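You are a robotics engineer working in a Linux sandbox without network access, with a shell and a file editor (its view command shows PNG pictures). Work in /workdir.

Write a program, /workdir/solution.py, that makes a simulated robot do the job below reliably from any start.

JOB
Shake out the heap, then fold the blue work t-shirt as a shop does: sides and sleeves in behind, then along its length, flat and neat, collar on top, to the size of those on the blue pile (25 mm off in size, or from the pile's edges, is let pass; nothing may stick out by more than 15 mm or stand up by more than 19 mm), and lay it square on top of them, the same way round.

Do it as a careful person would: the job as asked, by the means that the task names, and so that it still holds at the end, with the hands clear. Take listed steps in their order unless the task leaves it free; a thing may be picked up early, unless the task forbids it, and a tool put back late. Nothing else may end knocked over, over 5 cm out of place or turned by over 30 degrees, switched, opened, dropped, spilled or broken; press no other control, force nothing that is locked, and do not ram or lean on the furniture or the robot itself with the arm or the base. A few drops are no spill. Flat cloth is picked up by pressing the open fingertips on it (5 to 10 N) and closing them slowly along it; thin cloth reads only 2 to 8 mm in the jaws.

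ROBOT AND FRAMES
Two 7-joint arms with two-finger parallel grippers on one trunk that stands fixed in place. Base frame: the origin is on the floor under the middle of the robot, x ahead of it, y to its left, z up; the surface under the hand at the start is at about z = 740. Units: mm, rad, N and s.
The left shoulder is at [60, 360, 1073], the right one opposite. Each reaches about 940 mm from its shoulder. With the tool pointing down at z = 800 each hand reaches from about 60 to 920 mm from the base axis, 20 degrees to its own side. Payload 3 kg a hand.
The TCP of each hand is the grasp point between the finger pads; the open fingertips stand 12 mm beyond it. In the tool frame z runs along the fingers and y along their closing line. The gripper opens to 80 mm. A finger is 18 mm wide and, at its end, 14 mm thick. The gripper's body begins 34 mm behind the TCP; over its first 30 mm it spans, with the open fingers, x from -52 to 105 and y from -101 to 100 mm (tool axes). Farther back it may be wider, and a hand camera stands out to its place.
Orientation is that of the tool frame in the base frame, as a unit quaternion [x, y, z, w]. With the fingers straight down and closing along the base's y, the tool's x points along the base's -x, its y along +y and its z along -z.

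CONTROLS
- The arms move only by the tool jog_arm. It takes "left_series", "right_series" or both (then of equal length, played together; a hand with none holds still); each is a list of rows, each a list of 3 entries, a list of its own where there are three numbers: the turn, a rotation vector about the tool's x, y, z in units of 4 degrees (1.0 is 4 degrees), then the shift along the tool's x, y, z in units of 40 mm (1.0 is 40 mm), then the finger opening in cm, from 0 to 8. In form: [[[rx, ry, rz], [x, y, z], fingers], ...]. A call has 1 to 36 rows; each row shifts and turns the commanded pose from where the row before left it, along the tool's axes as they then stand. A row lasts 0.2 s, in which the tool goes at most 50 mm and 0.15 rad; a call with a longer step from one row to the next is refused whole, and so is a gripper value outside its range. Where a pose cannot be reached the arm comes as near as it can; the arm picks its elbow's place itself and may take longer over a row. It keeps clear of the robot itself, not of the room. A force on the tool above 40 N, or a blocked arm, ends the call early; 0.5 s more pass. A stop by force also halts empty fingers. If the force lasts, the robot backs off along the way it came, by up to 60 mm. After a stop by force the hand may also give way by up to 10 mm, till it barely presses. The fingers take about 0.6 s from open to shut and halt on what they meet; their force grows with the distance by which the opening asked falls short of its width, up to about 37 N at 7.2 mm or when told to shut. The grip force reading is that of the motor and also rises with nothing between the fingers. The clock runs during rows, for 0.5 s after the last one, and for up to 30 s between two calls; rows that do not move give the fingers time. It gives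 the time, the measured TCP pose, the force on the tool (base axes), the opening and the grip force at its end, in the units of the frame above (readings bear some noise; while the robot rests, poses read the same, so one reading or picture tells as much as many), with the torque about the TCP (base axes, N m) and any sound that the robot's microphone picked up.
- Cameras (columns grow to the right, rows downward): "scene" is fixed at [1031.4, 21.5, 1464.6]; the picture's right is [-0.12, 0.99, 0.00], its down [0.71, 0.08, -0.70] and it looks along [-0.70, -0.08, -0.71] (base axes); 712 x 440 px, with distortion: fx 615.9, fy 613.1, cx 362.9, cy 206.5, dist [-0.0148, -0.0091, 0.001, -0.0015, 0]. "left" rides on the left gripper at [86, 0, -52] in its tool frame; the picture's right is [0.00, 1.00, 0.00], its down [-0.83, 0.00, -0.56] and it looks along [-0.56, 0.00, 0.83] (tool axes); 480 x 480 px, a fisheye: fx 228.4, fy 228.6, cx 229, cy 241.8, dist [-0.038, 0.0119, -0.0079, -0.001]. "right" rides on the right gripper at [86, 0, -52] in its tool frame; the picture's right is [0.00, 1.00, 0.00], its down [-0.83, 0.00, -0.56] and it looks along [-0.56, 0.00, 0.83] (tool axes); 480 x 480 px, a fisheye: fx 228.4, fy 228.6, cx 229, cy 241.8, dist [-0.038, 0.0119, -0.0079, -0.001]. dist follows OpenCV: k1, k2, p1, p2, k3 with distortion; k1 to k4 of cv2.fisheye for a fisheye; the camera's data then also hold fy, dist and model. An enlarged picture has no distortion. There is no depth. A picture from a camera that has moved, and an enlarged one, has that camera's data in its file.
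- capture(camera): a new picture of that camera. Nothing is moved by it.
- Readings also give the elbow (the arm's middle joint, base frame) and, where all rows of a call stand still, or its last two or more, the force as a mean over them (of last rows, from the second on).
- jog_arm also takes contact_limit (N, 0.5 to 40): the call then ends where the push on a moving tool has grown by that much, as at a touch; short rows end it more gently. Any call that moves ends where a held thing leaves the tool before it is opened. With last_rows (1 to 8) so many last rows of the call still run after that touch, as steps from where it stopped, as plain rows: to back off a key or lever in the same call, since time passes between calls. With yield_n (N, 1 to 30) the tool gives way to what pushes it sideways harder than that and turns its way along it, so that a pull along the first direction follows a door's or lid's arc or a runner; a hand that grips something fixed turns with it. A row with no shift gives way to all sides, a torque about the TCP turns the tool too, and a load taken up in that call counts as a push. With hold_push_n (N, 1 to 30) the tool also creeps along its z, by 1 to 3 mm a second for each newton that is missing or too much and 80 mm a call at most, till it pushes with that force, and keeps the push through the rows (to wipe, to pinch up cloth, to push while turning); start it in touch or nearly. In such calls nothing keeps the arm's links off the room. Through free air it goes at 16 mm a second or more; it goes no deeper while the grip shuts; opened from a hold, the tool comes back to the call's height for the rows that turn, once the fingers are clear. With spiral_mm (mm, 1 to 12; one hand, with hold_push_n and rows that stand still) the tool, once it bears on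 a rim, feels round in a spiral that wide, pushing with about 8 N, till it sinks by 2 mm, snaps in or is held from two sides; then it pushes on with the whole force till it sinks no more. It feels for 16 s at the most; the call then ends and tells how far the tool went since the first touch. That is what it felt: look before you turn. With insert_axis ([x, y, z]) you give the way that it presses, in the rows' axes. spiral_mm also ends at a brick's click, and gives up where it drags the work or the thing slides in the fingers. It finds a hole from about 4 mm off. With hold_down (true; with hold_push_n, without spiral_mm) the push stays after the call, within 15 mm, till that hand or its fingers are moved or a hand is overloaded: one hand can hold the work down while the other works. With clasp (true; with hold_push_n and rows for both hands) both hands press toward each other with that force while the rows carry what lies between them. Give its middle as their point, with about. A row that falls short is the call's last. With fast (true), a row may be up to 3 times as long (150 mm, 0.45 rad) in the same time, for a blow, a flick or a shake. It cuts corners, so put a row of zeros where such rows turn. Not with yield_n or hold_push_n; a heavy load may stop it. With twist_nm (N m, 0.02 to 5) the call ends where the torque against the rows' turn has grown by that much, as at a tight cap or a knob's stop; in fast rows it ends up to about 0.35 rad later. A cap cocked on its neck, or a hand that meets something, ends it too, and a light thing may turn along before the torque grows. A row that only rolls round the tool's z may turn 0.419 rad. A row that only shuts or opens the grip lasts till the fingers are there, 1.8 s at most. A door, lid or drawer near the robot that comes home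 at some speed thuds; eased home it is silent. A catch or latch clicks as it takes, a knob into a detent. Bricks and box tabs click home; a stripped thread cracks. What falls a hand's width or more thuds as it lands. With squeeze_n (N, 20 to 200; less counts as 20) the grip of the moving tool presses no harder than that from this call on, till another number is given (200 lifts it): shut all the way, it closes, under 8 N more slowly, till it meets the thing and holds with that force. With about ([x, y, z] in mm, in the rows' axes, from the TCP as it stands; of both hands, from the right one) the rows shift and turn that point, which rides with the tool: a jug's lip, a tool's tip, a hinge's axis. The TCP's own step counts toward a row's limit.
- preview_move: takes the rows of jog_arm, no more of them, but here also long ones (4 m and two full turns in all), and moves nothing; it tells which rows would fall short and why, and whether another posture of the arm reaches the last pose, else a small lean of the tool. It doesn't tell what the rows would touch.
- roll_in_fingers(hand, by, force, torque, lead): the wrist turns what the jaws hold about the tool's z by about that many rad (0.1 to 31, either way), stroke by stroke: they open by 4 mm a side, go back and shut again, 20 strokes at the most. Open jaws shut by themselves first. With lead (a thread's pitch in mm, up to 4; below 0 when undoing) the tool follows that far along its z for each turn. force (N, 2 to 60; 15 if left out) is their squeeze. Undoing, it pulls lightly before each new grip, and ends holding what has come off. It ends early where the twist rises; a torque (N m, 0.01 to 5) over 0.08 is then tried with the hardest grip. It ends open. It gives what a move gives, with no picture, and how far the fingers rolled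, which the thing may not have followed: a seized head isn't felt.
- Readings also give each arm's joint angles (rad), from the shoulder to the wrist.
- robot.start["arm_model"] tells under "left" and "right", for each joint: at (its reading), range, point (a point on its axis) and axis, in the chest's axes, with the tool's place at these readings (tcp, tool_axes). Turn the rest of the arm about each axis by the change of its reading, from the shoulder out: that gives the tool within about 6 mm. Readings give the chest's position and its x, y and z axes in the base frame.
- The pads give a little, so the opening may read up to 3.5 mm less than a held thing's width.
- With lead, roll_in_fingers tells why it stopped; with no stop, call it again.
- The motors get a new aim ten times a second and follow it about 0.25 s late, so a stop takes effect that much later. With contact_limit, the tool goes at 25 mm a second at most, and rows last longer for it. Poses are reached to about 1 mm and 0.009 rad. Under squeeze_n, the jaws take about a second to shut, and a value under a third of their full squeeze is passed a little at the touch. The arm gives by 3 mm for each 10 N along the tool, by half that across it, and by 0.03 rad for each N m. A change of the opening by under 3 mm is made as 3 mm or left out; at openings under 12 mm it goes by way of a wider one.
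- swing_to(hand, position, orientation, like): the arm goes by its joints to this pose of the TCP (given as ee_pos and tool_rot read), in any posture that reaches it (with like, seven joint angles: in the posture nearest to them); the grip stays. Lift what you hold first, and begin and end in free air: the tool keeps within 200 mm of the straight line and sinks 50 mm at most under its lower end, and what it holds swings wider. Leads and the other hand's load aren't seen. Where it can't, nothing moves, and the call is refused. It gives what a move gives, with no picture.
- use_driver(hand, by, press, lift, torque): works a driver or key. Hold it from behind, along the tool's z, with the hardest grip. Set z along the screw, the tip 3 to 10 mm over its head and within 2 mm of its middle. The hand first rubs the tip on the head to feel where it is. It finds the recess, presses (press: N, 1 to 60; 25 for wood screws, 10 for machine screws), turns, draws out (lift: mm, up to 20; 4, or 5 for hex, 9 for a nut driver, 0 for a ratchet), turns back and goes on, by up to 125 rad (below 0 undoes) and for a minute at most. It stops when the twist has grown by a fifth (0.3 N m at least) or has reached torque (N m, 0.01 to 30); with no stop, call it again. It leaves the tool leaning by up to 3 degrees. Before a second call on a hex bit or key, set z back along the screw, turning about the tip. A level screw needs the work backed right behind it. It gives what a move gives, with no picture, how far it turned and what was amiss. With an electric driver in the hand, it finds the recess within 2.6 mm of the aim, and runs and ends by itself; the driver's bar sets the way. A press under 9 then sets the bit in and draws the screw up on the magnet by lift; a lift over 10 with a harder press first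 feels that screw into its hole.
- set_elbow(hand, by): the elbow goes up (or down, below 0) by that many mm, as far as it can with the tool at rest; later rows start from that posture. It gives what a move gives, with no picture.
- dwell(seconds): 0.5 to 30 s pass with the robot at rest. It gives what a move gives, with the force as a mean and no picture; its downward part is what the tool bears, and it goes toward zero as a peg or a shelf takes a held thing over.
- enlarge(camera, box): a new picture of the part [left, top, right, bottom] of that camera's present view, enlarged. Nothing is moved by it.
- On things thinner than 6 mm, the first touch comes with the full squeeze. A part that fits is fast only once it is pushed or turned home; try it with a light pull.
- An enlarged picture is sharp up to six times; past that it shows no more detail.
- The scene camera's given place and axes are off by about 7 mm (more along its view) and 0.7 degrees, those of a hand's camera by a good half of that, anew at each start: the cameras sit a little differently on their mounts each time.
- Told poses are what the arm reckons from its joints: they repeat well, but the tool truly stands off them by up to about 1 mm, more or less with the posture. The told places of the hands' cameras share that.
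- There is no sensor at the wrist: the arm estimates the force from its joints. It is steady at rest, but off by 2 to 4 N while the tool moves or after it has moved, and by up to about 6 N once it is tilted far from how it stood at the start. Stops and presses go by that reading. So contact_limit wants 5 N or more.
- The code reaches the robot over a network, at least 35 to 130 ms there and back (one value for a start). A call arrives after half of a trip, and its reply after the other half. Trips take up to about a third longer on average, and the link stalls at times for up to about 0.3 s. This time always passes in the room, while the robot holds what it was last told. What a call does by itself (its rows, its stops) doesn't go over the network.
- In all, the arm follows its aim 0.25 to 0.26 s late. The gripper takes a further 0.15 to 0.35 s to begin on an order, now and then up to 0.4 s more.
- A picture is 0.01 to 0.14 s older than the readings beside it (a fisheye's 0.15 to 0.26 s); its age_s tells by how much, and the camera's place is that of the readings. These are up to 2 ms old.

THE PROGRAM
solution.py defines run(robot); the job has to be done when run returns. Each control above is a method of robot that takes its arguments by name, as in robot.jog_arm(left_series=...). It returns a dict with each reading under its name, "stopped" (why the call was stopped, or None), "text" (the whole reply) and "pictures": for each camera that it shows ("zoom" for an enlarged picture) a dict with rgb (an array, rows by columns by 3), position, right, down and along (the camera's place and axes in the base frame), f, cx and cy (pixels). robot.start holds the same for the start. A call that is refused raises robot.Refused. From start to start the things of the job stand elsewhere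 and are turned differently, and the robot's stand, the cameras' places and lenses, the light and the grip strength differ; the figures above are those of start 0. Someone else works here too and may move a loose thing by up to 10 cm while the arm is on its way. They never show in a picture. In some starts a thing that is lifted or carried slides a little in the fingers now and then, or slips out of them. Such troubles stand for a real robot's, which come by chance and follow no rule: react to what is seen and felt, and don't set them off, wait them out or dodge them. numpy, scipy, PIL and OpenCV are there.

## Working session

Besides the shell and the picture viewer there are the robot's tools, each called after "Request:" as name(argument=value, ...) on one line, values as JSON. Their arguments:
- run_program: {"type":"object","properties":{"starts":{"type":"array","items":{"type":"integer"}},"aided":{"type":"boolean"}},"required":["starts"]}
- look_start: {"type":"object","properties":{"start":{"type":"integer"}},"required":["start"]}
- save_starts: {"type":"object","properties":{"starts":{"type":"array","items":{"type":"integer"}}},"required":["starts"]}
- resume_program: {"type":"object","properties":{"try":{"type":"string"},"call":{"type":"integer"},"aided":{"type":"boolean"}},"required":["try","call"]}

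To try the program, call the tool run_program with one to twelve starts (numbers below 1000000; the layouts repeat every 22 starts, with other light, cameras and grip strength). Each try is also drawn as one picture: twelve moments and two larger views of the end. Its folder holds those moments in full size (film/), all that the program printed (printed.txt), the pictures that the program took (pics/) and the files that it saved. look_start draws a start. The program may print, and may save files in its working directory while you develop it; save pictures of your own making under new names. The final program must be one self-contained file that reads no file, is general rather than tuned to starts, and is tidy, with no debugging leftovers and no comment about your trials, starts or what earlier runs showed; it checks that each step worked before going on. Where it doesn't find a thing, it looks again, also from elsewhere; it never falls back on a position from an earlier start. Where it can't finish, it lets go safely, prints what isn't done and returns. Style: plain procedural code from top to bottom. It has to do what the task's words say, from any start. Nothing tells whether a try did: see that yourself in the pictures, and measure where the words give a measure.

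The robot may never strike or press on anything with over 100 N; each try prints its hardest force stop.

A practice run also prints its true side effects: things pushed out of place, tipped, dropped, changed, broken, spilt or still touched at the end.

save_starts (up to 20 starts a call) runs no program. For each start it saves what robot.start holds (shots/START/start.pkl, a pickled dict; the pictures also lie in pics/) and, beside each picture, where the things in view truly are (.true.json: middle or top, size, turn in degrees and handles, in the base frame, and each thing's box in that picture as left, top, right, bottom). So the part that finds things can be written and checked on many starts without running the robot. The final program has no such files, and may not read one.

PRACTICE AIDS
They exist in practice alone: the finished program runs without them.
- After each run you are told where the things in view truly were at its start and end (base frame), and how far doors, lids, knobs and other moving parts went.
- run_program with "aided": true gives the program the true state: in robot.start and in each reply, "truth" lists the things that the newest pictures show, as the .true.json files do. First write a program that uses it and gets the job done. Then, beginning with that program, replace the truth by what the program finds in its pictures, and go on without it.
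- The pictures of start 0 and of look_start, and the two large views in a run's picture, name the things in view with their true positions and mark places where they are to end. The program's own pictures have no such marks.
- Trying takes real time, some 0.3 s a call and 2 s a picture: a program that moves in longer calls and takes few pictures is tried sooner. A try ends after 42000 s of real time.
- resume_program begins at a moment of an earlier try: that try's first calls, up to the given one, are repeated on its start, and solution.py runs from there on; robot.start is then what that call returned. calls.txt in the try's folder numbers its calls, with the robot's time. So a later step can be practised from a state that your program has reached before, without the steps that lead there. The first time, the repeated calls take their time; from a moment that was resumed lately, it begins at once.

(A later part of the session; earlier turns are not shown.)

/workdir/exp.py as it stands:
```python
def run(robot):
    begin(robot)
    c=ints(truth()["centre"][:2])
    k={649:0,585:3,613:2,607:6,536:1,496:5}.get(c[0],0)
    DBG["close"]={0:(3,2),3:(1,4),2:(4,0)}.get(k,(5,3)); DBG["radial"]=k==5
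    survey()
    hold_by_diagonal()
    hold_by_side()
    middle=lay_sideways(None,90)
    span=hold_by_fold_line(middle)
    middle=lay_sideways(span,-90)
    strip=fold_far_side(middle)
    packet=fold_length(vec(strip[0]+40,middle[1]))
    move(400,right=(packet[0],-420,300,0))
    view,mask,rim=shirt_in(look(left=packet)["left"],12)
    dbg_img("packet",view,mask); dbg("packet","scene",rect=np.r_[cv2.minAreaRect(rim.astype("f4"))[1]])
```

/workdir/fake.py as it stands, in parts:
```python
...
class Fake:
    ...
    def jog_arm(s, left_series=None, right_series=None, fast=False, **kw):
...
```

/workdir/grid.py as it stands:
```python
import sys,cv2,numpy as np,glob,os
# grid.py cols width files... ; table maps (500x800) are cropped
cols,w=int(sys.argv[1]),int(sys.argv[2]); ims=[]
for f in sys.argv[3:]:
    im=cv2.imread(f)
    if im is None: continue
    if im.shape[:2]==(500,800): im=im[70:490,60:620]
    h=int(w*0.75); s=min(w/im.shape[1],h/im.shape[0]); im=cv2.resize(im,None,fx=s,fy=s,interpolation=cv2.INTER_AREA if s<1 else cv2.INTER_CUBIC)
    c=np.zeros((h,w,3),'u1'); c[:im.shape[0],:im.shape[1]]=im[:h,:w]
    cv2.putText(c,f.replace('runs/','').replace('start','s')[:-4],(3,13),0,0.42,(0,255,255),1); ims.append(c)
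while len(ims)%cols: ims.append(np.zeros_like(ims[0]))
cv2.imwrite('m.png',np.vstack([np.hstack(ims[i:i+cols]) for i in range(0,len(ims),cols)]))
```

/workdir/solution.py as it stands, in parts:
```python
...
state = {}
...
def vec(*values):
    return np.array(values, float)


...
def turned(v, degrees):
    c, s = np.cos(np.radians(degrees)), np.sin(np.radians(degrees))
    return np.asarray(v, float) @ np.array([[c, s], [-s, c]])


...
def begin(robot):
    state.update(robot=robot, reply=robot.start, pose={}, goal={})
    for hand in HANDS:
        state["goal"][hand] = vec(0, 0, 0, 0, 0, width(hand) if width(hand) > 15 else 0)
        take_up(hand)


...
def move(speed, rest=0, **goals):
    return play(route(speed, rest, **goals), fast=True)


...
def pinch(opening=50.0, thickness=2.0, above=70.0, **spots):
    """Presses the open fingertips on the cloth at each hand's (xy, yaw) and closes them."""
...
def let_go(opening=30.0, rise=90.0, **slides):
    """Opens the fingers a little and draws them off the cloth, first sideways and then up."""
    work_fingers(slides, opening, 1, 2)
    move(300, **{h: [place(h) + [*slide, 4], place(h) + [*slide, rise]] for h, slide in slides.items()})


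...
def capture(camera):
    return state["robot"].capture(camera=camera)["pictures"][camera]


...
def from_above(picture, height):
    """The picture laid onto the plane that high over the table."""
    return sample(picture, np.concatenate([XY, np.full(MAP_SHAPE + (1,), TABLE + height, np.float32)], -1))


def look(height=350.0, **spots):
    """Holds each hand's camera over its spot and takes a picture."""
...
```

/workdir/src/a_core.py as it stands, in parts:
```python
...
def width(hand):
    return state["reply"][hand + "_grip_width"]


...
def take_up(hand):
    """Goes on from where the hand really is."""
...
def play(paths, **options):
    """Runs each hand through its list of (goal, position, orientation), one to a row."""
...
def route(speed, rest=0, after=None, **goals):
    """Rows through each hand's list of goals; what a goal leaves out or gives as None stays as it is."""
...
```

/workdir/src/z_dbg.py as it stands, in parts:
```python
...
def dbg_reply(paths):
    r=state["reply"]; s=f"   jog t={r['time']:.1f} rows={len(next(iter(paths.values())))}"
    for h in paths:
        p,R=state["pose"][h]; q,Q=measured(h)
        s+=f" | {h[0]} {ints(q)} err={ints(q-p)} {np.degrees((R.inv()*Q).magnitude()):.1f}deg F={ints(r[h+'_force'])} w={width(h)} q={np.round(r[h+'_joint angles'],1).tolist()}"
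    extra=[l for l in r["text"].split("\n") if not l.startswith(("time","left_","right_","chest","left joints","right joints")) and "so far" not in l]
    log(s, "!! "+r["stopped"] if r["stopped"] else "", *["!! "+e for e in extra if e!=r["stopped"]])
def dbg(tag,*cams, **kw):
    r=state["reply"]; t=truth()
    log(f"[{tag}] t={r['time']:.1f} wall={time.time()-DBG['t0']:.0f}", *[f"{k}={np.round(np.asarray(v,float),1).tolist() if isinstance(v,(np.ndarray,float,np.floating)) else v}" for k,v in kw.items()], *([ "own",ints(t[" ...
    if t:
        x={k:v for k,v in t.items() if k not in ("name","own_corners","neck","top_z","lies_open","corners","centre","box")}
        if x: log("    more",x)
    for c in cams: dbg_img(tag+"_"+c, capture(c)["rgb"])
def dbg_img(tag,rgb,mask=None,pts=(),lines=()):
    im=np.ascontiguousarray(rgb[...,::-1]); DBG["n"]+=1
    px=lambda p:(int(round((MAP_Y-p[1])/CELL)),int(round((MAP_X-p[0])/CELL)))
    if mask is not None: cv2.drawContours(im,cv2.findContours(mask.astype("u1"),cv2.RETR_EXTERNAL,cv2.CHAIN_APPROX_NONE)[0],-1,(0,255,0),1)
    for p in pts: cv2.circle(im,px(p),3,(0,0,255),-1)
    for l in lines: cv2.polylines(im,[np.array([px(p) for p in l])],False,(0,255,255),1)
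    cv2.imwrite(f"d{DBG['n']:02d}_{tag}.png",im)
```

View /workdir/m.png

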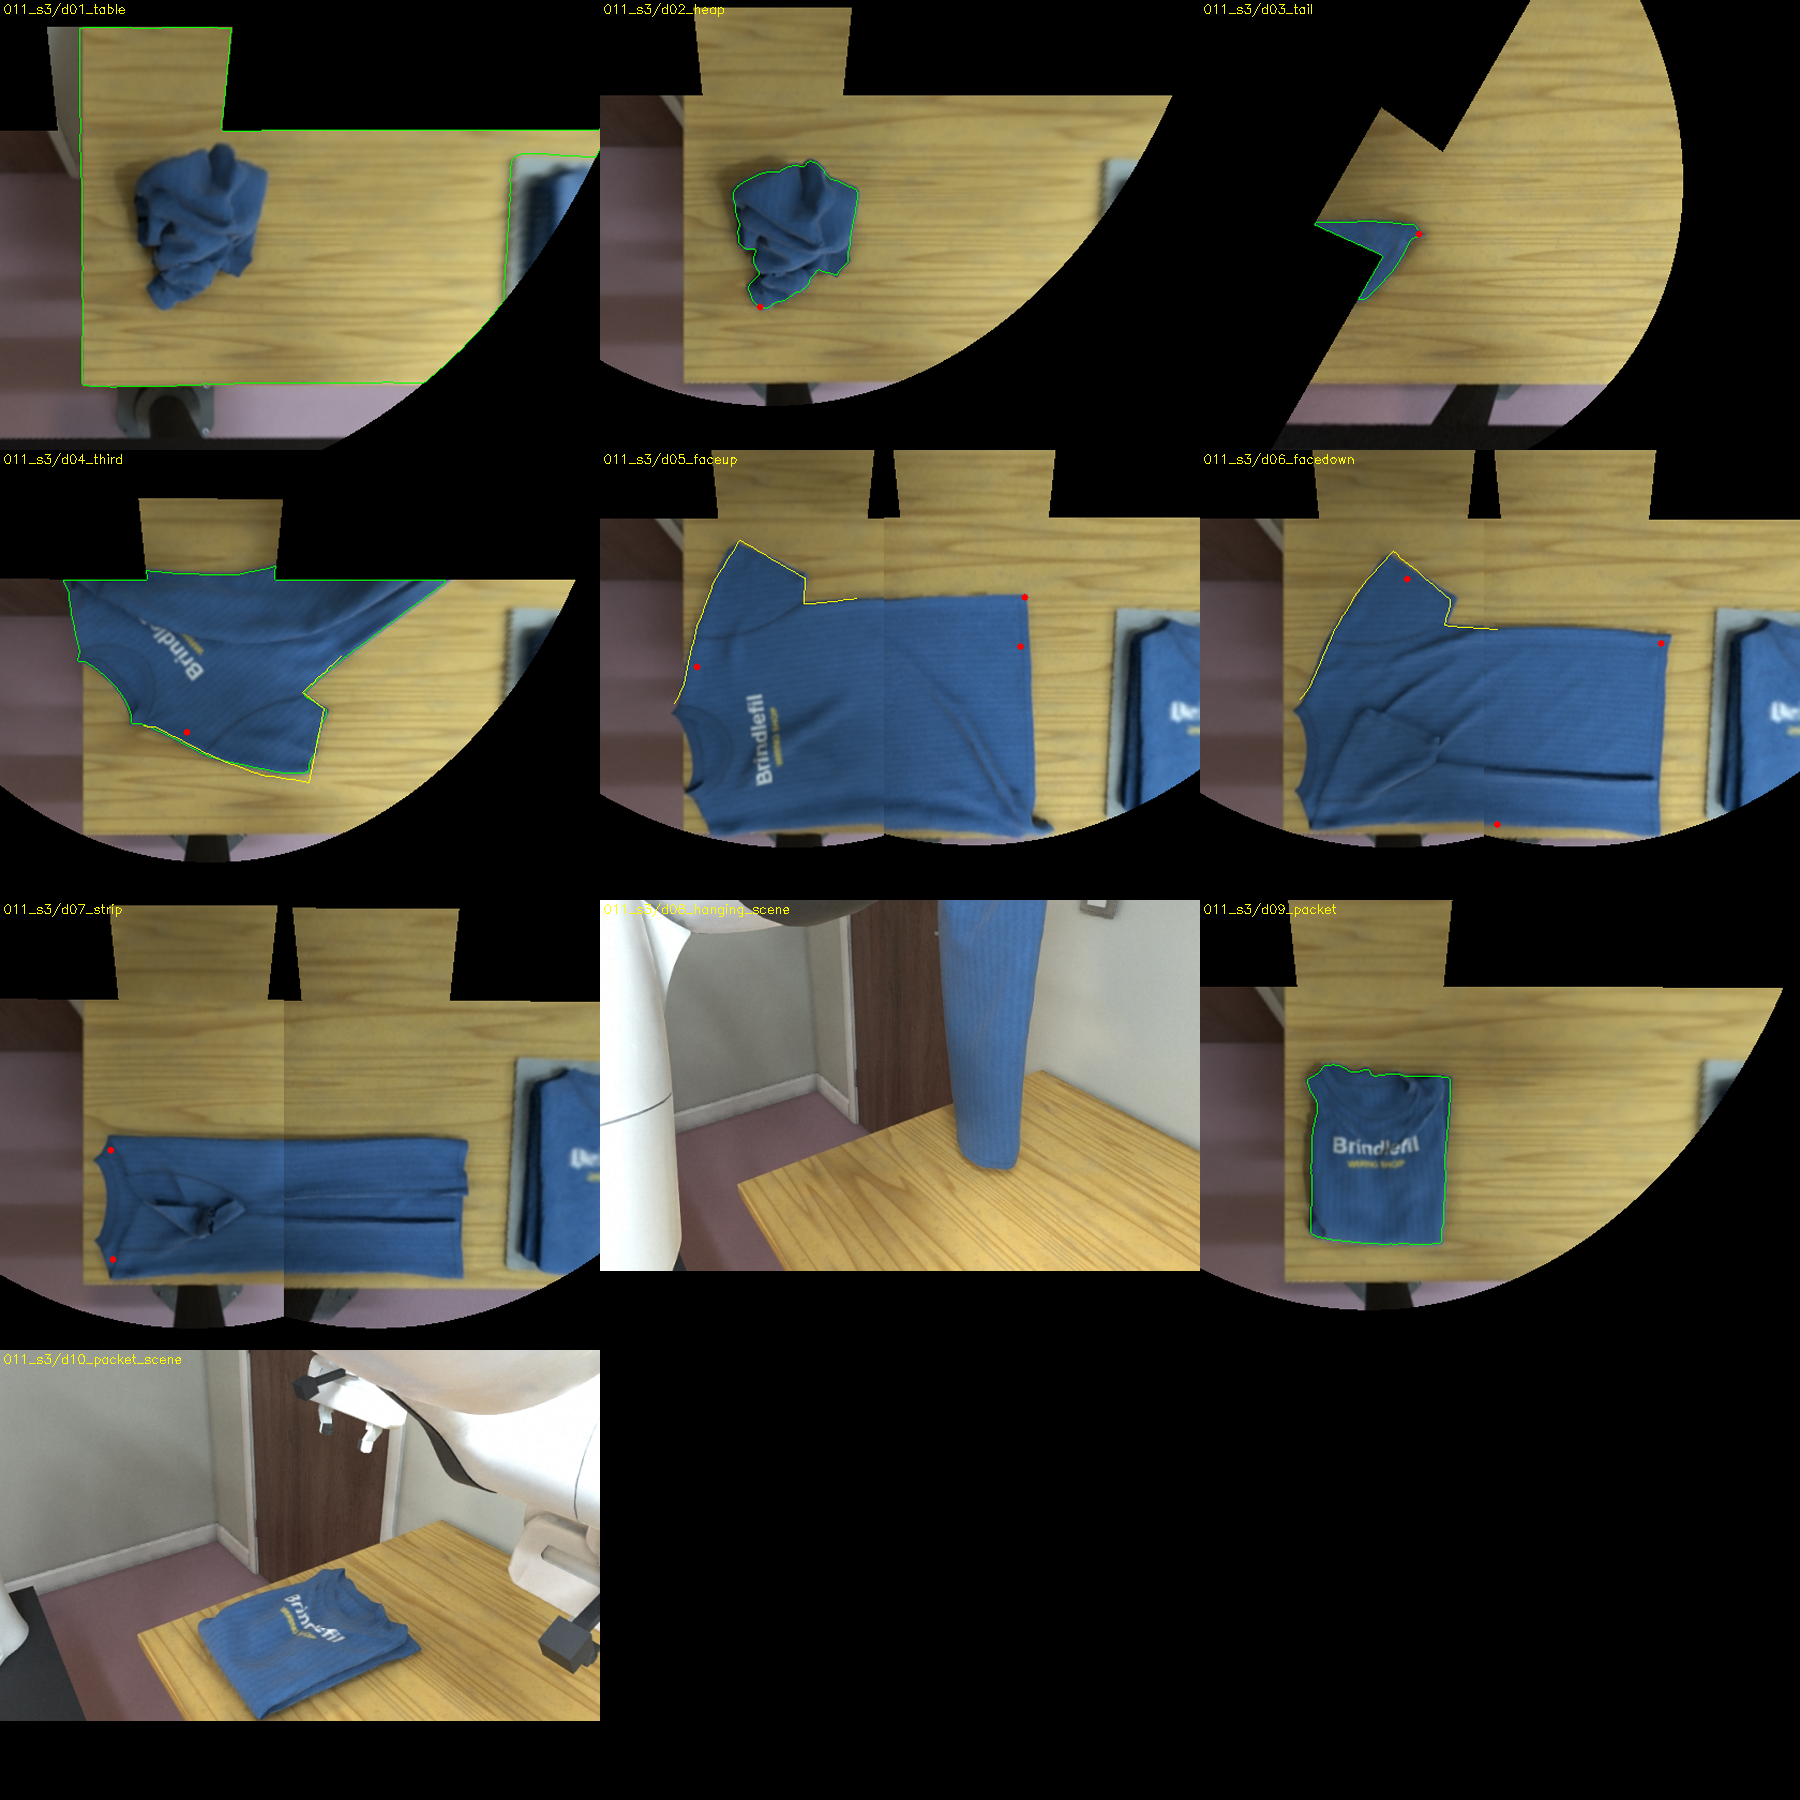

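View /workdir/runs/011_start0/film.png

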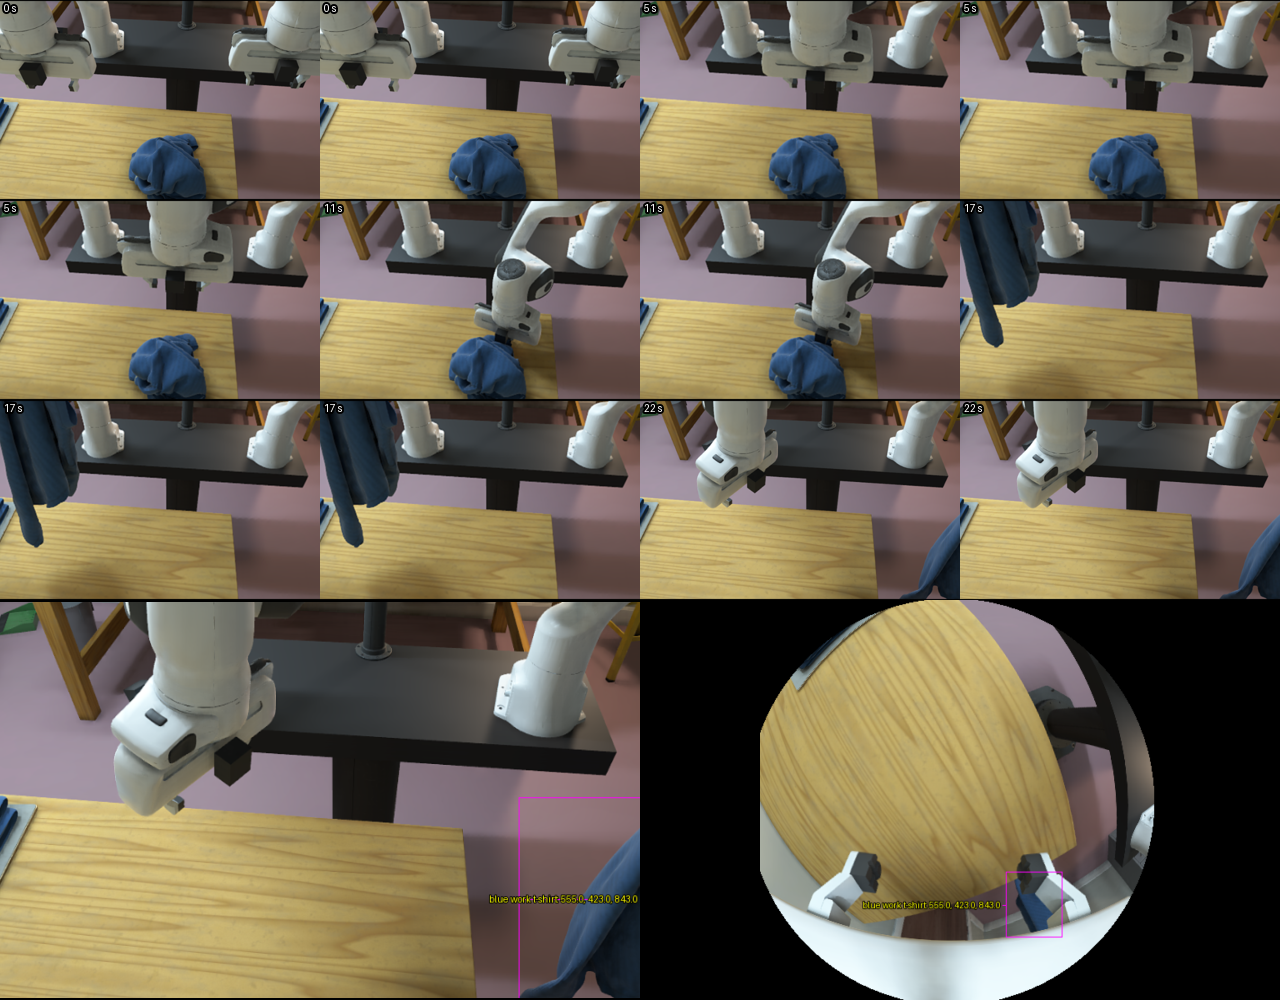

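```bash
cd /workdir && python3 grid.py 4 480 runs/011_start2/d0[3-9]*.png runs/011_start2/d10*.png runs/011_start5/d0[3-9]*.png runs/011_start5/d10*.png; for s in 2 5; do echo == $s; grep -E '^\[|!!|span' runs/011_start$s/log.txt | cut -c1-420; done
```

```text
== 2
[survey] t=2.2 wall=4 near=340.0 left=218.0 pile=[554.3, -731.8] pile_left=-565.0 own [[568, 182, 744], [635, 96, 742], [463, 120, 752], [641, 185, 741]] neck [629, -17, 744] top 884.0 open 0.12
[pinched] t=15.7 wall=283 own [[568, 182, 744], [635, 96, 742], [465, 98, 748], [641, 185, 741]] neck [629, -17, 744] top 884.0 open 0.11
[hang] t=21.7 wall=507 own [[628, -334, 840], [497, -273, 1053], [521, -233, 1521], [484, -291, 935]] neck [554, -176, 1276] top 1562.0 open 0.09
[tail] t=26.3 wall=665 end=[611.0, 37.2] out=[0.0, -1.0] own [[601, 31, 762], [496, 393, 700], [518, 444, 1205], [455, 162, 741]] neck [511, 441, 916] top 1237.0 open 0.19
[pinched] t=37.4 wall=1064 own [[615, 29, 764], [493, 390, 701], [518, 444, 1206], [455, 162, 741]] neck [510, 441, 917] top 1237.0 open 0.18
[third] t=47.5 wall=1374 fit=[1045.0, -345.6, 134.9] miss=4.2 own [[732, -393, 975], [621, -166, 742], [763, 235, 754], [434, -198, 741]] neck [595, 142, 742] top 989.0 open 0.45
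[pinched] t=58.0 wall=1655 own [[732, -393, 975], [620, -169, 742], [743, 230, 752], [433, -176, 741]] neck [578, 125, 742] top 989.0 open 0.43
   span 515 pull -0.6
   span 529 pull 0.7
   span 543 pull 0.1
   span 557 pull 1.9
   span 571 pull 3.2
[laid] t=70.1 wall=2043 own [[358, -448, 789], [710, -433, 742], [856, 107, 747], [469, 23, 748]] neck [488, 199, 742] top 802.0 open 0.77
[faceup] t=75.5 wall=2163 fit=[553.5, -463.0, 94.9] miss=2.7 span=564.5 own [[317, -450, 732], [710, -433, 742], [852, 109, 747], [472, 11, 746]] neck [481, 189, 742] top 773.0 open 0.78
[pinched] t=87.1 wall=2425 own [[320, -449, 725], [689, -433, 742], [835, 121, 747], [479, 13, 741]] neck [502, 189, 742] top 771.0 open 0.76
[laid] t=96.7 wall=2672 own [[695, -473, 742], [429, -444, 747], [555, 99, 752], [837, 64, 745]] neck [483, 188, 742] top 778.0 open 0.72
[facedown] t=106.5 wall=2822 fit=[493.1, -475.0, 89.1] miss=2.8 inset=22 yaw=-25.5 hemwidth=369.9 armpit=346.7 own [[695, -473, 743], [431, -445, 747], [556, 99, 752], [837, 64, 745]] neck [484, 188, 742] top 779.0 open 0.73
[pinched] t=122.9 wall=3170 own [[690, -476, 753], [449, -450, 747], [558, 98, 752], [830, 46, 743]] neck [487, 188, 742] top 778.0 open 0.72
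[strip] t=132.1 wall=3426 widths=[249.4, 254.4, 257.2, 258.6, 257.6, 264.6, 273.7] span=226.5 hang=624.5 length=662.9 own [[507, -455, 750], [449, -450, 747], [556, 99, 747], [547, 33, 755]] neck [486, 189, 742] top 785.0 open 0.5
[pinched] t=147.9 wall=3717 own [[507, -453, 750], [450, -449, 747], [557, 109, 746], [553, 42, 755]] neck [486, 184, 744] top 784.0 open 0.5
[hanging] t=152.2 wall=3820 own [[737, 78, 770], [747, 47, 741], [789, -62, 1103], [740, 133, 1251]] neck [715, 22, 1366] top 1400.0 open 0.09
[packet] t=169.5 wall=4110 rect=[392.3, 340.6] own [[768, 90, 745], [762, 29, 741], [447, -141, 741], [643, 136, 749]] neck [687, 19, 774] top 788.0 open 0.32
== 5
[survey] t=2.2 wall=4 near=242.0 left=234.0 pile=[456.6, -666.6] pile_left=-501.0 own [[475, 101, 744], [517, 0, 742], [358, 71, 752], [547, 84, 741]] neck [479, -106, 744] top 885.0 open 0.12
[pinched] t=13.6 wall=220 own [[475, 101, 744], [517, 0, 742], [354, 56, 755], [547, 84, 741]] neck [479, -106, 744] top 885.0 open 0.11
[hang] t=19.7 wall=455 own [[582, -413, 829], [495, -277, 1032], [498, -229, 1535], [483, -289, 921]] neck [559, -185, 1262] top 1566.0 open 0.09
[tail] t=24.9 wall=659 end=[549.6, -52.7] out=[0.1, -1.0] own [[546, -58, 753], [494, 230, 745], [501, 435, 1221], [473, 124, 741]] neck [530, 410, 904] top 1242.0 open 0.19
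[pinched] t=41.2 wall=1262 own [[542, -55, 742], [494, 230, 745], [501, 435, 1221], [473, 124, 741]] neck [531, 410, 904] top 1242.0 open 0.18
[third] t=52.5 wall=1653 fit=[998.6, -308.3, 134.7] miss=7.7 own [[711, -369, 957], [581, -146, 741], [800, 228, 743], [418, -168, 741]] neck [562, 171, 742] top 987.0 open 0.44
[pinched] t=59.8 wall=1892 own [[711, -369, 956], [581, -146, 741], [801, 227, 743], [413, -153, 742]] neck [545, 158, 742] top 987.0 open 0.44
   span 515 pull 0.5
   span 529 pull 0.0
   span 543 pull 1.1
   span 557 pull 0.6
   span 571 pull -0.1
   span 585 pull 0.6
   span 599 pull 1.7
[laid] t=76.2 wall=2364 own [[307, -472, 771], [738, -436, 742], [830, 116, 749], [457, 38, 741]] neck [461, 200, 742] top 797.0 open 0.83
[faceup] t=82.0 wall=2402 fit=[523.8, -436.9, 93.6] miss=2.6 span=609.6 own [[288, -469, 742], [738, -436, 742], [830, 116, 749], [458, 38, 741]] neck [461, 200, 742] top 767.0 open 0.85
[pinched] t=89.8 wall=2534 own [[285, -469, 742], [719, -440, 742], [816, 125, 749], [461, 38, 741]] neck [484, 201, 742] top 762.0 open 0.84
[laid] t=98.3 wall=2765 own [[665, -497, 742], [404, -472, 747], [512, 79, 751], [797, 36, 744]] neck [448, 176, 742] top 769.0 open 0.75
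[facedown] t=103.7 wall=2845 fit=[420.6, -470.8, 85.7] miss=3.5 inset=22 yaw=-27.9 hemwidth=351.5 armpit=378.8 own [[665, -497, 742], [410, -471, 747], [512, 79, 751], [797, 36, 744]] neck [449, 176, 742] top 762.0 open 0.75
[pinched] t=115.3 wall=3142 own [[654, -496, 742], [426, -475, 747], [514, 77, 751], [789, 18, 741]] neck [450, 175, 742] top 762.0 open 0.74
[strip] t=123.3 wall=3364 widths=[249.3, 244.4, 240.2, 238.7, 232.7, 235.7, 234.4] span=186.4 hang=671.4 length=703.9 own [[500, -501, 758], [426, -475, 747], [512, 77, 749], [405, -10, 754]] neck [449, 175, 742] top 785.0 open 0.47
[pinched] t=138.0 wall=3658 own [[491, -489, 746], [420, -461, 748], [512, 96, 748], [408, 5, 754]] neck [451, 181, 748] top 784.0 open 0.47
[hanging] t=142.5 wall=3769 own [[722, 77, 743], [688, 24, 794], [668, 73, 1268], [651, 224, 1121]] neck [662, 100, 1427] top 1442.0 open 0.07
[packet] t=155.7 wall=4004 rect=[306.0, 400.0] own [[735, 122, 742], [691, 34, 761], [575, 18, 755], [359, 221, 756]] neck [659, 95, 782] top 798.0 open 0.28
```

View /workdir/m.png

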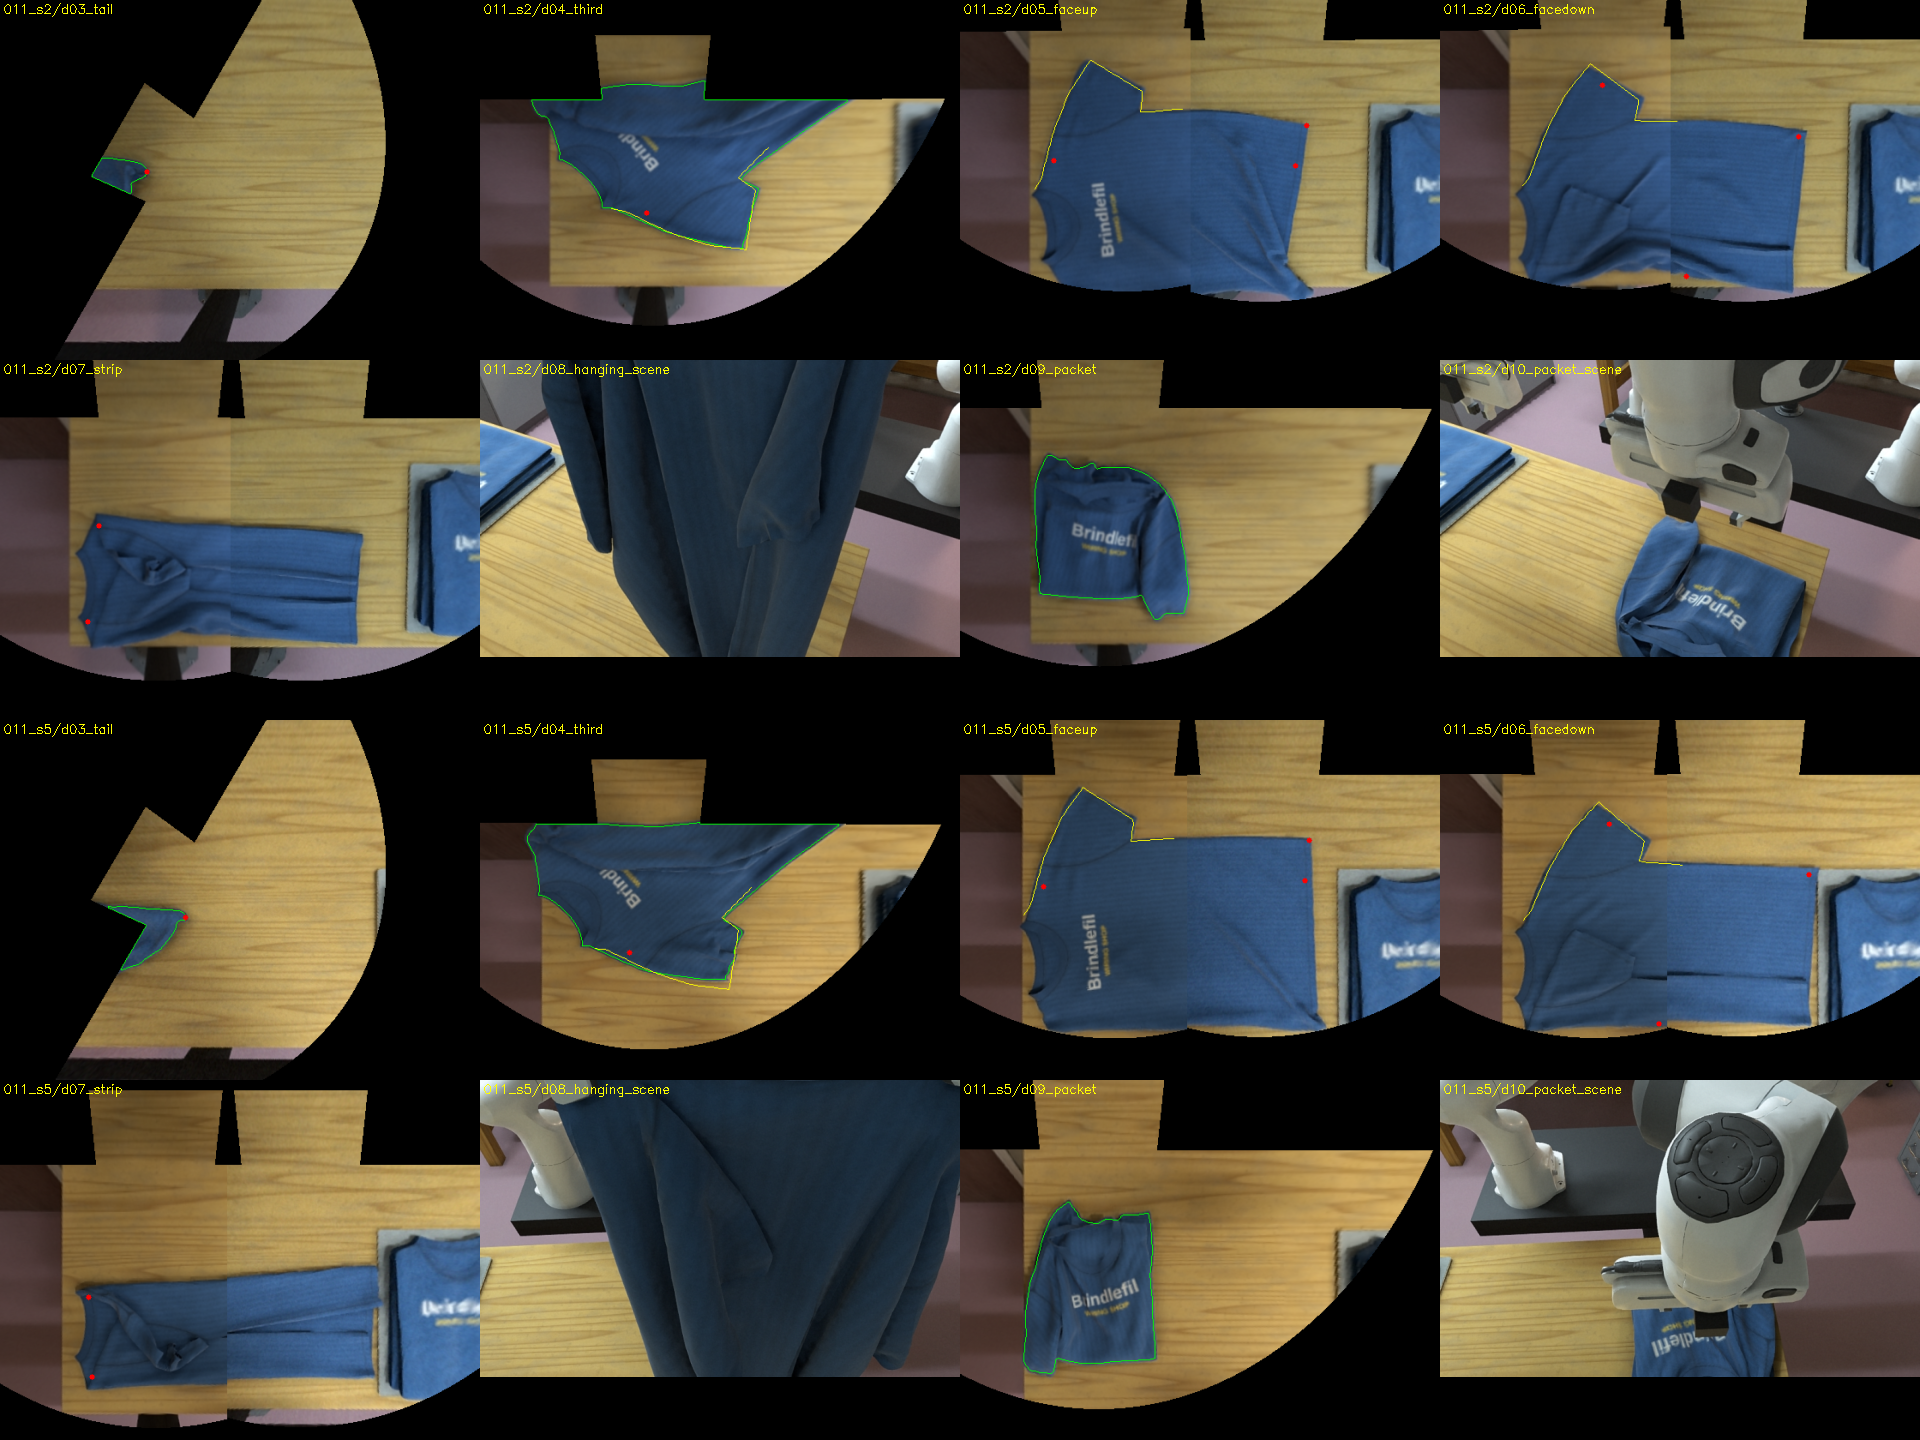

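```bash
cd /workdir && cp exp.py exp011.py && cp -r src old/src011 && tail -5 runs/011_start3/calls.txt | cut -c1-200; cat runs/011_start3/printed.txt | head; python3 - <<'EOF'
import pickle,json,glob,numpy as np
for s in range(22):
    f=sorted(glob.glob(f'shots/{s}/pics/*.true.json'))
    T={}
    for x in f:
        j=json.load(open(x)); j=j if isinstance(j,list) else j.get('things',j)
        for t in j: T.setdefault(t['name'],t)
    print(s,{k:np.round(v.get('centre',v.get('middle',[0]))).tolist() for k,v in T.items() if 'shirt' in k})
p,st,tr=pickle.load(open('runs/011_start3/k07.pkl','rb')); print(st); print(tr)
EOF
```

```text
62 149.3 s jog_arm
63 151.2 s jog_arm
64 153.4 s jog_arm
65 153.4 s capture
66 153.5 s capture
0 {'blue work t-shirt': [649.0, -9.0, 784.0]}
1 {'blue work t-shirt': [536.0, 62.0, 784.0]}
2 {'blue work t-shirt': [613.0, 98.0, 784.0]}
3 {'blue work t-shirt': [585.0, 31.0, 784.0]}
4 {'blue work t-shirt': [607.0, -131.0, 784.0]}
5 {'blue work t-shirt': [496.0, 8.0, 784.0]}
6 {'blue work t-shirt': [607.0, -18.0, 784.0]}
7 {'blue work t-shirt': [611.0, 59.0, 784.0]}
8 {'blue work t-shirt': [673.0, 89.0, 784.0]}
9 {'blue work t-shirt': [555.0, 3.0, 784.0]}
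10 {'blue work t-shirt': [624.0, 22.0, 784.0]}
11 {'blue work t-shirt': [519.0, -59.0, 784.0]}
12 {'blue work t-shirt': [588.0, -65.0, 784.0]}
13 {'blue work t-shirt': [493.0, 9.0, 784.0]}
14 {'blue work t-shirt': [524.0, 99.0, 784.0]}
15 {'blue work t-shirt': [579.0, -17.0, 784.0]}
16 {'blue work t-shirt': [675.0, 2.0, 784.0]}
17 {'blue work t-shirt': [535.0, 73.0, 784.0]}
18 {'blue work t-shirt': [532.0, -8.0, 784.0]}
19 {'blue work t-shirt': [543.0, -5.0, 784.0]}
20 {'blue work t-shirt': [561.0, 98.0, 784.0]}
21 {'blue work t-shirt': [605.0, 16.0, 784.0]}
{'pile_xy': array([ 496.16259766, -732.06817627]), 'pile_left': -561.0, 'near': 286.0, 'left': 228.0}
[{'name': 'blue work t-shirt', 'centre': [529.0, 48.0, 756.0], 'corners': [[370.0, -72.0, 753.0], [685.0, -92.0, 742.0], [673.0, 181.0, 767.0], [383.0, 172.0, 750.0]], 'top_z': 789.0, 'own_corners': [[698.0, 88.0, 742.0], [686.0, 19.0, 753.0], [513.0, 46.0, 745.0], [525.0, 157.0, 752.0]], 'lies_open': 0.24, 'neck': [679.0, 77.0, 768.0]}, {'name': 'folded blue t-shirt', 'centre': [509.0, -727.0, 777.0], 'size': [286.0, 372.0, 20.0], 'yaw': -92.0, 'tilt': 0, 'foot_top_z': [768.0, 787.0]}, {'name': 'folded blue t-shirt', 'centre': [526.0, -726.0, 757.0], 'size': [286.0, 372.0, 20.0], 'yaw': -94.0, 'tilt': 0, 'foot_top_z': [744.0, 770.0]}, {'name': 'shirt board', 'centre': [516.0, -724.0, 744.0], 'size': [320.0, 390.0, 8.0], 'yaw': -93.0, 'tilt': 0, 'foot_top_z': [740.0, 748.0]}]
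```

```bash
cd /workdir && cat > xh.py <<'EOF'
def resume_state(robot, **known):
    begin(robot); state.update(known)
def watch(tag, cam="left"):
    dbg(tag); dbg_img(tag, capture(cam)["rgb"])
def pile_outline(c, yaw):
    return [c + turned(p, yaw) for p in ((-177,-138),(171,-138),(171,138),(-177,138),(-177,-138))]
def inspect_pile(tag, c, yaw):
    p=look(300, right=c)["right"]
    dbg_img(tag+"_top", from_above(p,60)[0][:, 300:].copy() if False else np.roll(from_above(p,60)[0],-300,1), None, [], [[q+[0,600] for q in pile_outline(c,yaw)]])
    dbg(tag)
    move(400, rest=2, right=(c[0]-60, c[1]+330, 110, -90, 25))
    dbg_img(tag+"_side", capture("right")["rgb"])
EOF
cat > exp.py <<'EOF'
def run(robot):
    resume_state(robot, near=286., left=228., pile_left=-561.)
    c,yaw=vec(509,-727),-2
    move(500, left=(500,250,330,-90,20))
    spot=vec(528,-80+12)
    pinch(60,6,right=(spot,0))
    move(200, rest=1, right=[(528,-100,25),(515,-420,25)], left=[(None,),(500,-60,300)])
    watch("drag")
    move(150, rest=1, right=[(512,-520,75),(510,-640,85)], left=[(None,),(500,-200,300)])
    watch("step")
    move(150, rest=1, right=[(508,-720,68),(502,-855,62)])
    watch("on")
    let_go(30,right=(0,-20))
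    move(500,left=(500,200,330))
    inspect_pile("end",c,yaw)
EOF
cat > build.sh <<'EOF'
#!/bin/bash
cat src/[a-x]_*.py src/z_dbg.py xh.py exp.py > solution.py && python3 -m py_compile solution.py && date
EOF
./build.sh
```

```text
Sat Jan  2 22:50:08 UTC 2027
```

Request:
resume_program(try="011_start3", call=66, aided=true)

```text
start 3: the program ran to its end; ended at 179 s after 17 calls; force stops 0; side effects: none; picture: runs/012_start3/film.png
truly, at the start (base frame, mm): blue work t-shirt middle [585.0, 31.0, 784.0], its own corners (two of the hem, then the upper outer ends) [[567.0, 124.0, 744.0], [605.0, 22.0, 742.0], [449.0, 98.0, 752.0], [638.0, 105.0, 741.0]], the middle of its top edge [564.0, -83.0, 744.0], 12% lying open
truly, at the end (base frame, mm): blue work t-shirt middle [529.0, 37.0, 755.0], its own corners (two of the hem, then the upper outer ends) [[698.0, 84.0, 743.0], [686.0, 12.0, 753.0], [514.0, 31.0, 745.0], [522.0, 149.0, 752.0]], the middle of its top edge [679.0, 67.0, 764.0], 24% lying open; folded blue t-shirt middle [509.0, -727.0, 777.0], turned -92.0 degrees; folded blue t-shirt middle [526.0, -726.0, 757.0], turned -94.0 degrees; shirt board middle [516.0, -724.0, 744.0], turned -93.0 degrees
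```

```bash
cd /workdir && cut -c1-260 runs/012_start3/log.txt; python3 grid.py 3 520 runs/012_start3/d*.png
```

```text
   jog t=155.7 rows=7 | l [499, 249, 1081] err=[-1, -1, -1] 0.6deg F=[2, -1, -2] w=80.0 q=[0.3, -0.3, -0.1, 2.4, 0.4, 1.0, -1.6] 
   jog t=158.2 rows=6 | r [529, -68, 777] err=[1, 0, -1] 0.5deg F=[1, 1, 1] w=59.8 q=[1.0, 0.6, -0.4, 2.2, 0.5, 0.5, 0.2] 
   jog t=159.4 rows=3 | r [530, -68, 762] err=[2, 0, 6] 1.2deg F=[-1, -2, 16] w=59.5 q=[0.9, 0.6, -0.3, 2.2, 0.5, 0.4, 0.2] 
   jog t=161.8 rows=8 | r [530, -64, 765] err=[3, 4, 9] 1.2deg F=[2, 1, 5] w=22.1 q=[0.9, 0.6, -0.3, 2.2, 0.5, 0.4, 0.2] !! stopped in row 3 (right hand): the held thing left the tool; the commanded pose is now the measured one
[pinched] t=161.8 wall=2750 own [[698, 84, 743], [685, 13, 752], [514, 32, 745], [523, 150, 752]] neck [679, 69, 765] top 790.0 open 0.24
   jog t=164.5 rows=10 | r [514, -421, 776] err=[-1, -1, -1] 0.3deg F=[1, 2, 0] w=0.0 q=[0.3, 0.4, -0.4, 2.5, 0.5, 0.3, -0.5] | l [500, -62, 1053] err=[0, -2, 1] 0.5deg F=[1, 0, -2] w=80.0 q=[0.5, 0.1, 0.2, 2.1, 0.4, 0.8, -1.1] 
[drag] t=164.5 wall=2786 own [[698, 84, 743], [686, 12, 753], [514, 31, 745], [522, 149, 752]] neck [679, 67, 764] top 789.0 open 0.24
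   jog t=167.3 rows=10 | r [510, -641, 836] err=[0, -1, -1] 0.3deg F=[-1, 1, 0] w=0.0 q=[0.0, 0.4, -0.6, 2.3, 0.4, 0.5, -0.9] | l [502, -201, 1054] err=[2, -1, 2] 0.5deg F=[2, -2, -2] w=80.0 q=[0.7, 0.4, 0.2, 1.7, 0.2, 0.8, -0.8] 
[step] t=167.3 wall=2788 own [[698, 84, 743], [686, 12, 753], [514, 31, 745], [522, 149, 752]] neck [679, 67, 764] top 789.0 open 0.24
   jog t=169.9 rows=9 | r [502, -856, 814] err=[0, -1, 0] 0.2deg F=[1, 1, -1] w=0.0 q=[-0.4, 0.8, -0.5, 1.7, 0.5, 0.8, -1.1] 
[on] t=169.9 wall=2791 own [[698, 84, 743], [686, 12, 753], [514, 31, 745], [522, 149, 752]] neck [679, 67, 764] top 789.0 open 0.24
   jog t=171.5 rows=3 | r [502, -856, 814] err=[0, -1, 0] 0.2deg F=[1, 1, -1] w=30.1 q=[-0.4, 0.8, -0.5, 1.7, 0.5, 0.8, -1.1] 
   jog t=172.8 rows=3 | r [501, -876, 905] err=[-1, -1, 1] 0.3deg F=[2, 2, 0] w=30.1 q=[-0.4, 0.7, -0.6, 1.7, 0.4, 0.9, -1.1] 
   jog t=174.5 rows=5 | l [499, 199, 1081] err=[-1, -1, -1] 0.7deg F=[3, -1, -3] w=80.0 q=[0.3, -0.3, -0.1, 2.4, 0.4, 1.0, -1.5] 
   jog t=176.1 rows=5 | r [603, -727, 1052] err=[-1, 0, 0] 0.4deg F=[0, 1, -2] w=80.0 q=[-0.1, 0.5, -0.6, 1.4, 0.2, 1.4, -0.7] 
[end] t=176.1 wall=2797 own [[698, 84, 743], [686, 12, 753], [514, 31, 745], [522, 149, 752]] neck [679, 67, 764] top 789.0 open 0.24
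   jog t=179.2 rows=9 | r [449, -398, 860] err=[0, -1, -2] 0.4deg F=[-2, 0, 2] w=80.0 q=[1.7, 1.0, -1.4, 2.7, 0.9, 0.7, 1.1] 
```

View /workdir/m.png

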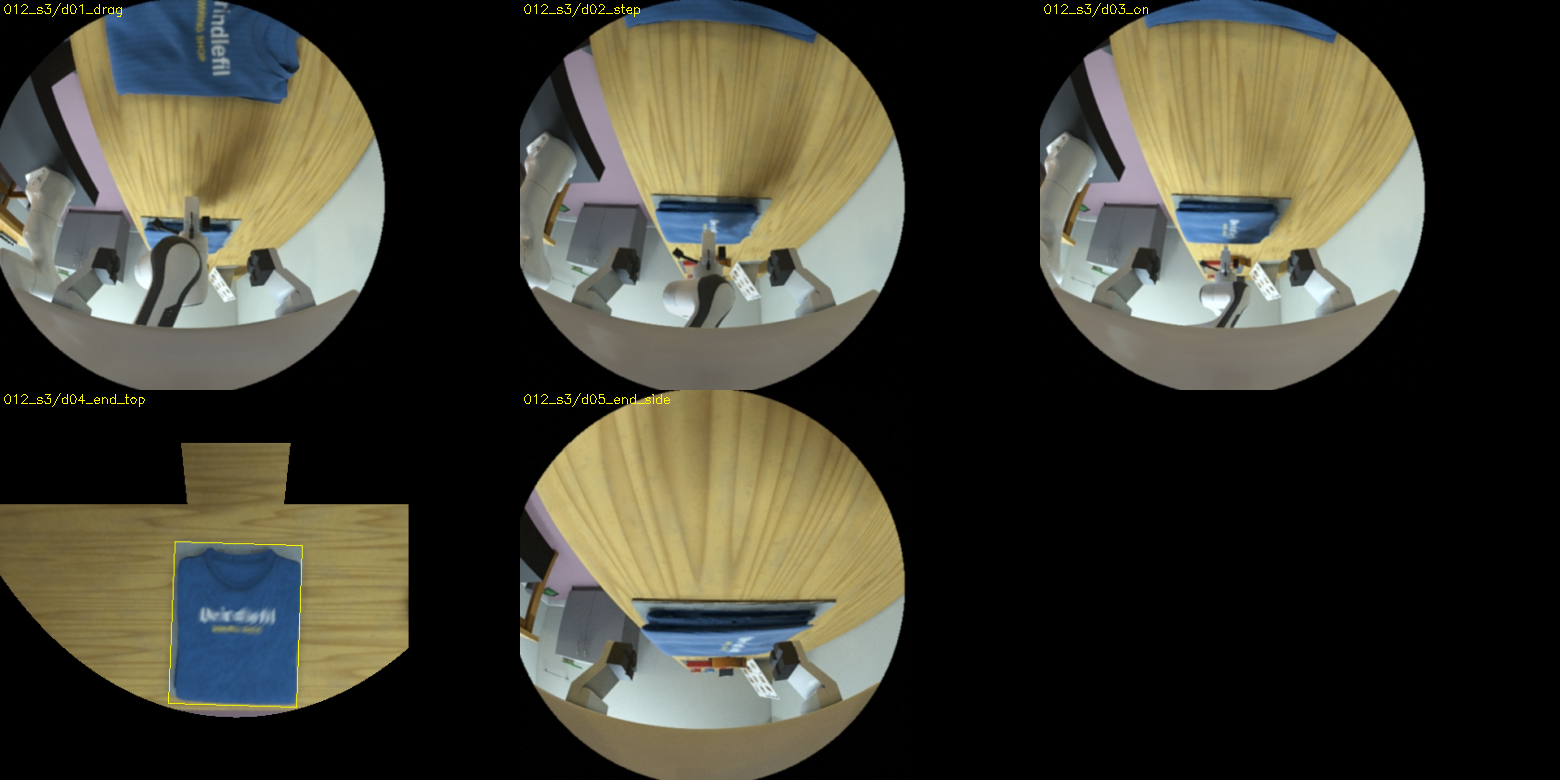

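```bash
cd /workdir && cat >> xh.py <<'EOF'
def shut(hands, rows, push=8, rest=2):
    series={}
    for h in hands:
        w0=state["goal"][h][5]; series[h+"_series"]=[[[0,0,0],[0,0,0],float(w)/10] for w in [w0]*2+list(np.linspace(w0,0,rows+1)[1:])+[0]*rest]
    state["reply"]=state["robot"].jog_arm(**series,hold_push_n=push)
    dbg_reply({h:[] for h in hands})
    for h in hands: take_up(h); state["goal"][h][5]=0
def pinch2(opening,height,rows=4,push=8,**spots):
    move(500,**{h:[(*xy,height+70,yaw,0,opening),(*xy,height+15)] for h,(xy,yaw) in spots.items()})
    play(route(60,**{h:(*xy,height) for h,(xy,yaw) in spots.items()}))
    shut(spots,rows,push); dbg("pinched")
EOF
python3 - <<'EOF'
s=open('/workdir/exp.py').read()
s=s.replace('''    spot=vec(528,-80+12)
    pinch(60,6,right=(spot,0))
''','''    spot=vec(528,-80+20)
    pinch2(80,9,right=(spot,0))
    if width("right")<1: return
    move(100,rest=1,right=(528,-70,30),left=(500,100,200)); watch("lift")
    if width("right")<1: return
''').replace("(502,-855,62)","(502,-850,62)")
open('/workdir/exp.py','w').write(s)
EOF
./build.sh
```

```text
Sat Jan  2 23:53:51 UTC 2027
```

Request:
resume_program(try="011_start3", call=66, aided=true)

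```text
start 3: the program ran to its end; ended at 184 s after 19 calls; force stops 0; side effects: none; picture: runs/013_start3/film.png
truly, at the start (base frame, mm): blue work t-shirt middle [585.0, 31.0, 784.0], its own corners (two of the hem, then the upper outer ends) [[567.0, 124.0, 744.0], [605.0, 22.0, 742.0], [449.0, 98.0, 752.0], [638.0, 105.0, 741.0]], the middle of its top edge [564.0, -83.0, 744.0], 12% lying open
truly, at the end (base frame, mm): blue work t-shirt middle [499.0, -737.0, 804.0], its own corners (two of the hem, then the upper outer ends) [[674.0, -639.0, 800.0], [634.0, -747.0, 804.0], [477.0, -769.0, 799.0], [479.0, -609.0, 804.0]], the middle of its top edge [643.0, -729.0, 796.0], 24% lying open; folded blue t-shirt middle [526.0, -726.0, 757.0], turned -94.0 degrees; folded blue t-shirt middle [509.0, -731.0, 777.0], turned -92.0 degrees; shirt board middle [516.0, -724.0, 744.0], turned -93.0 degrees
```

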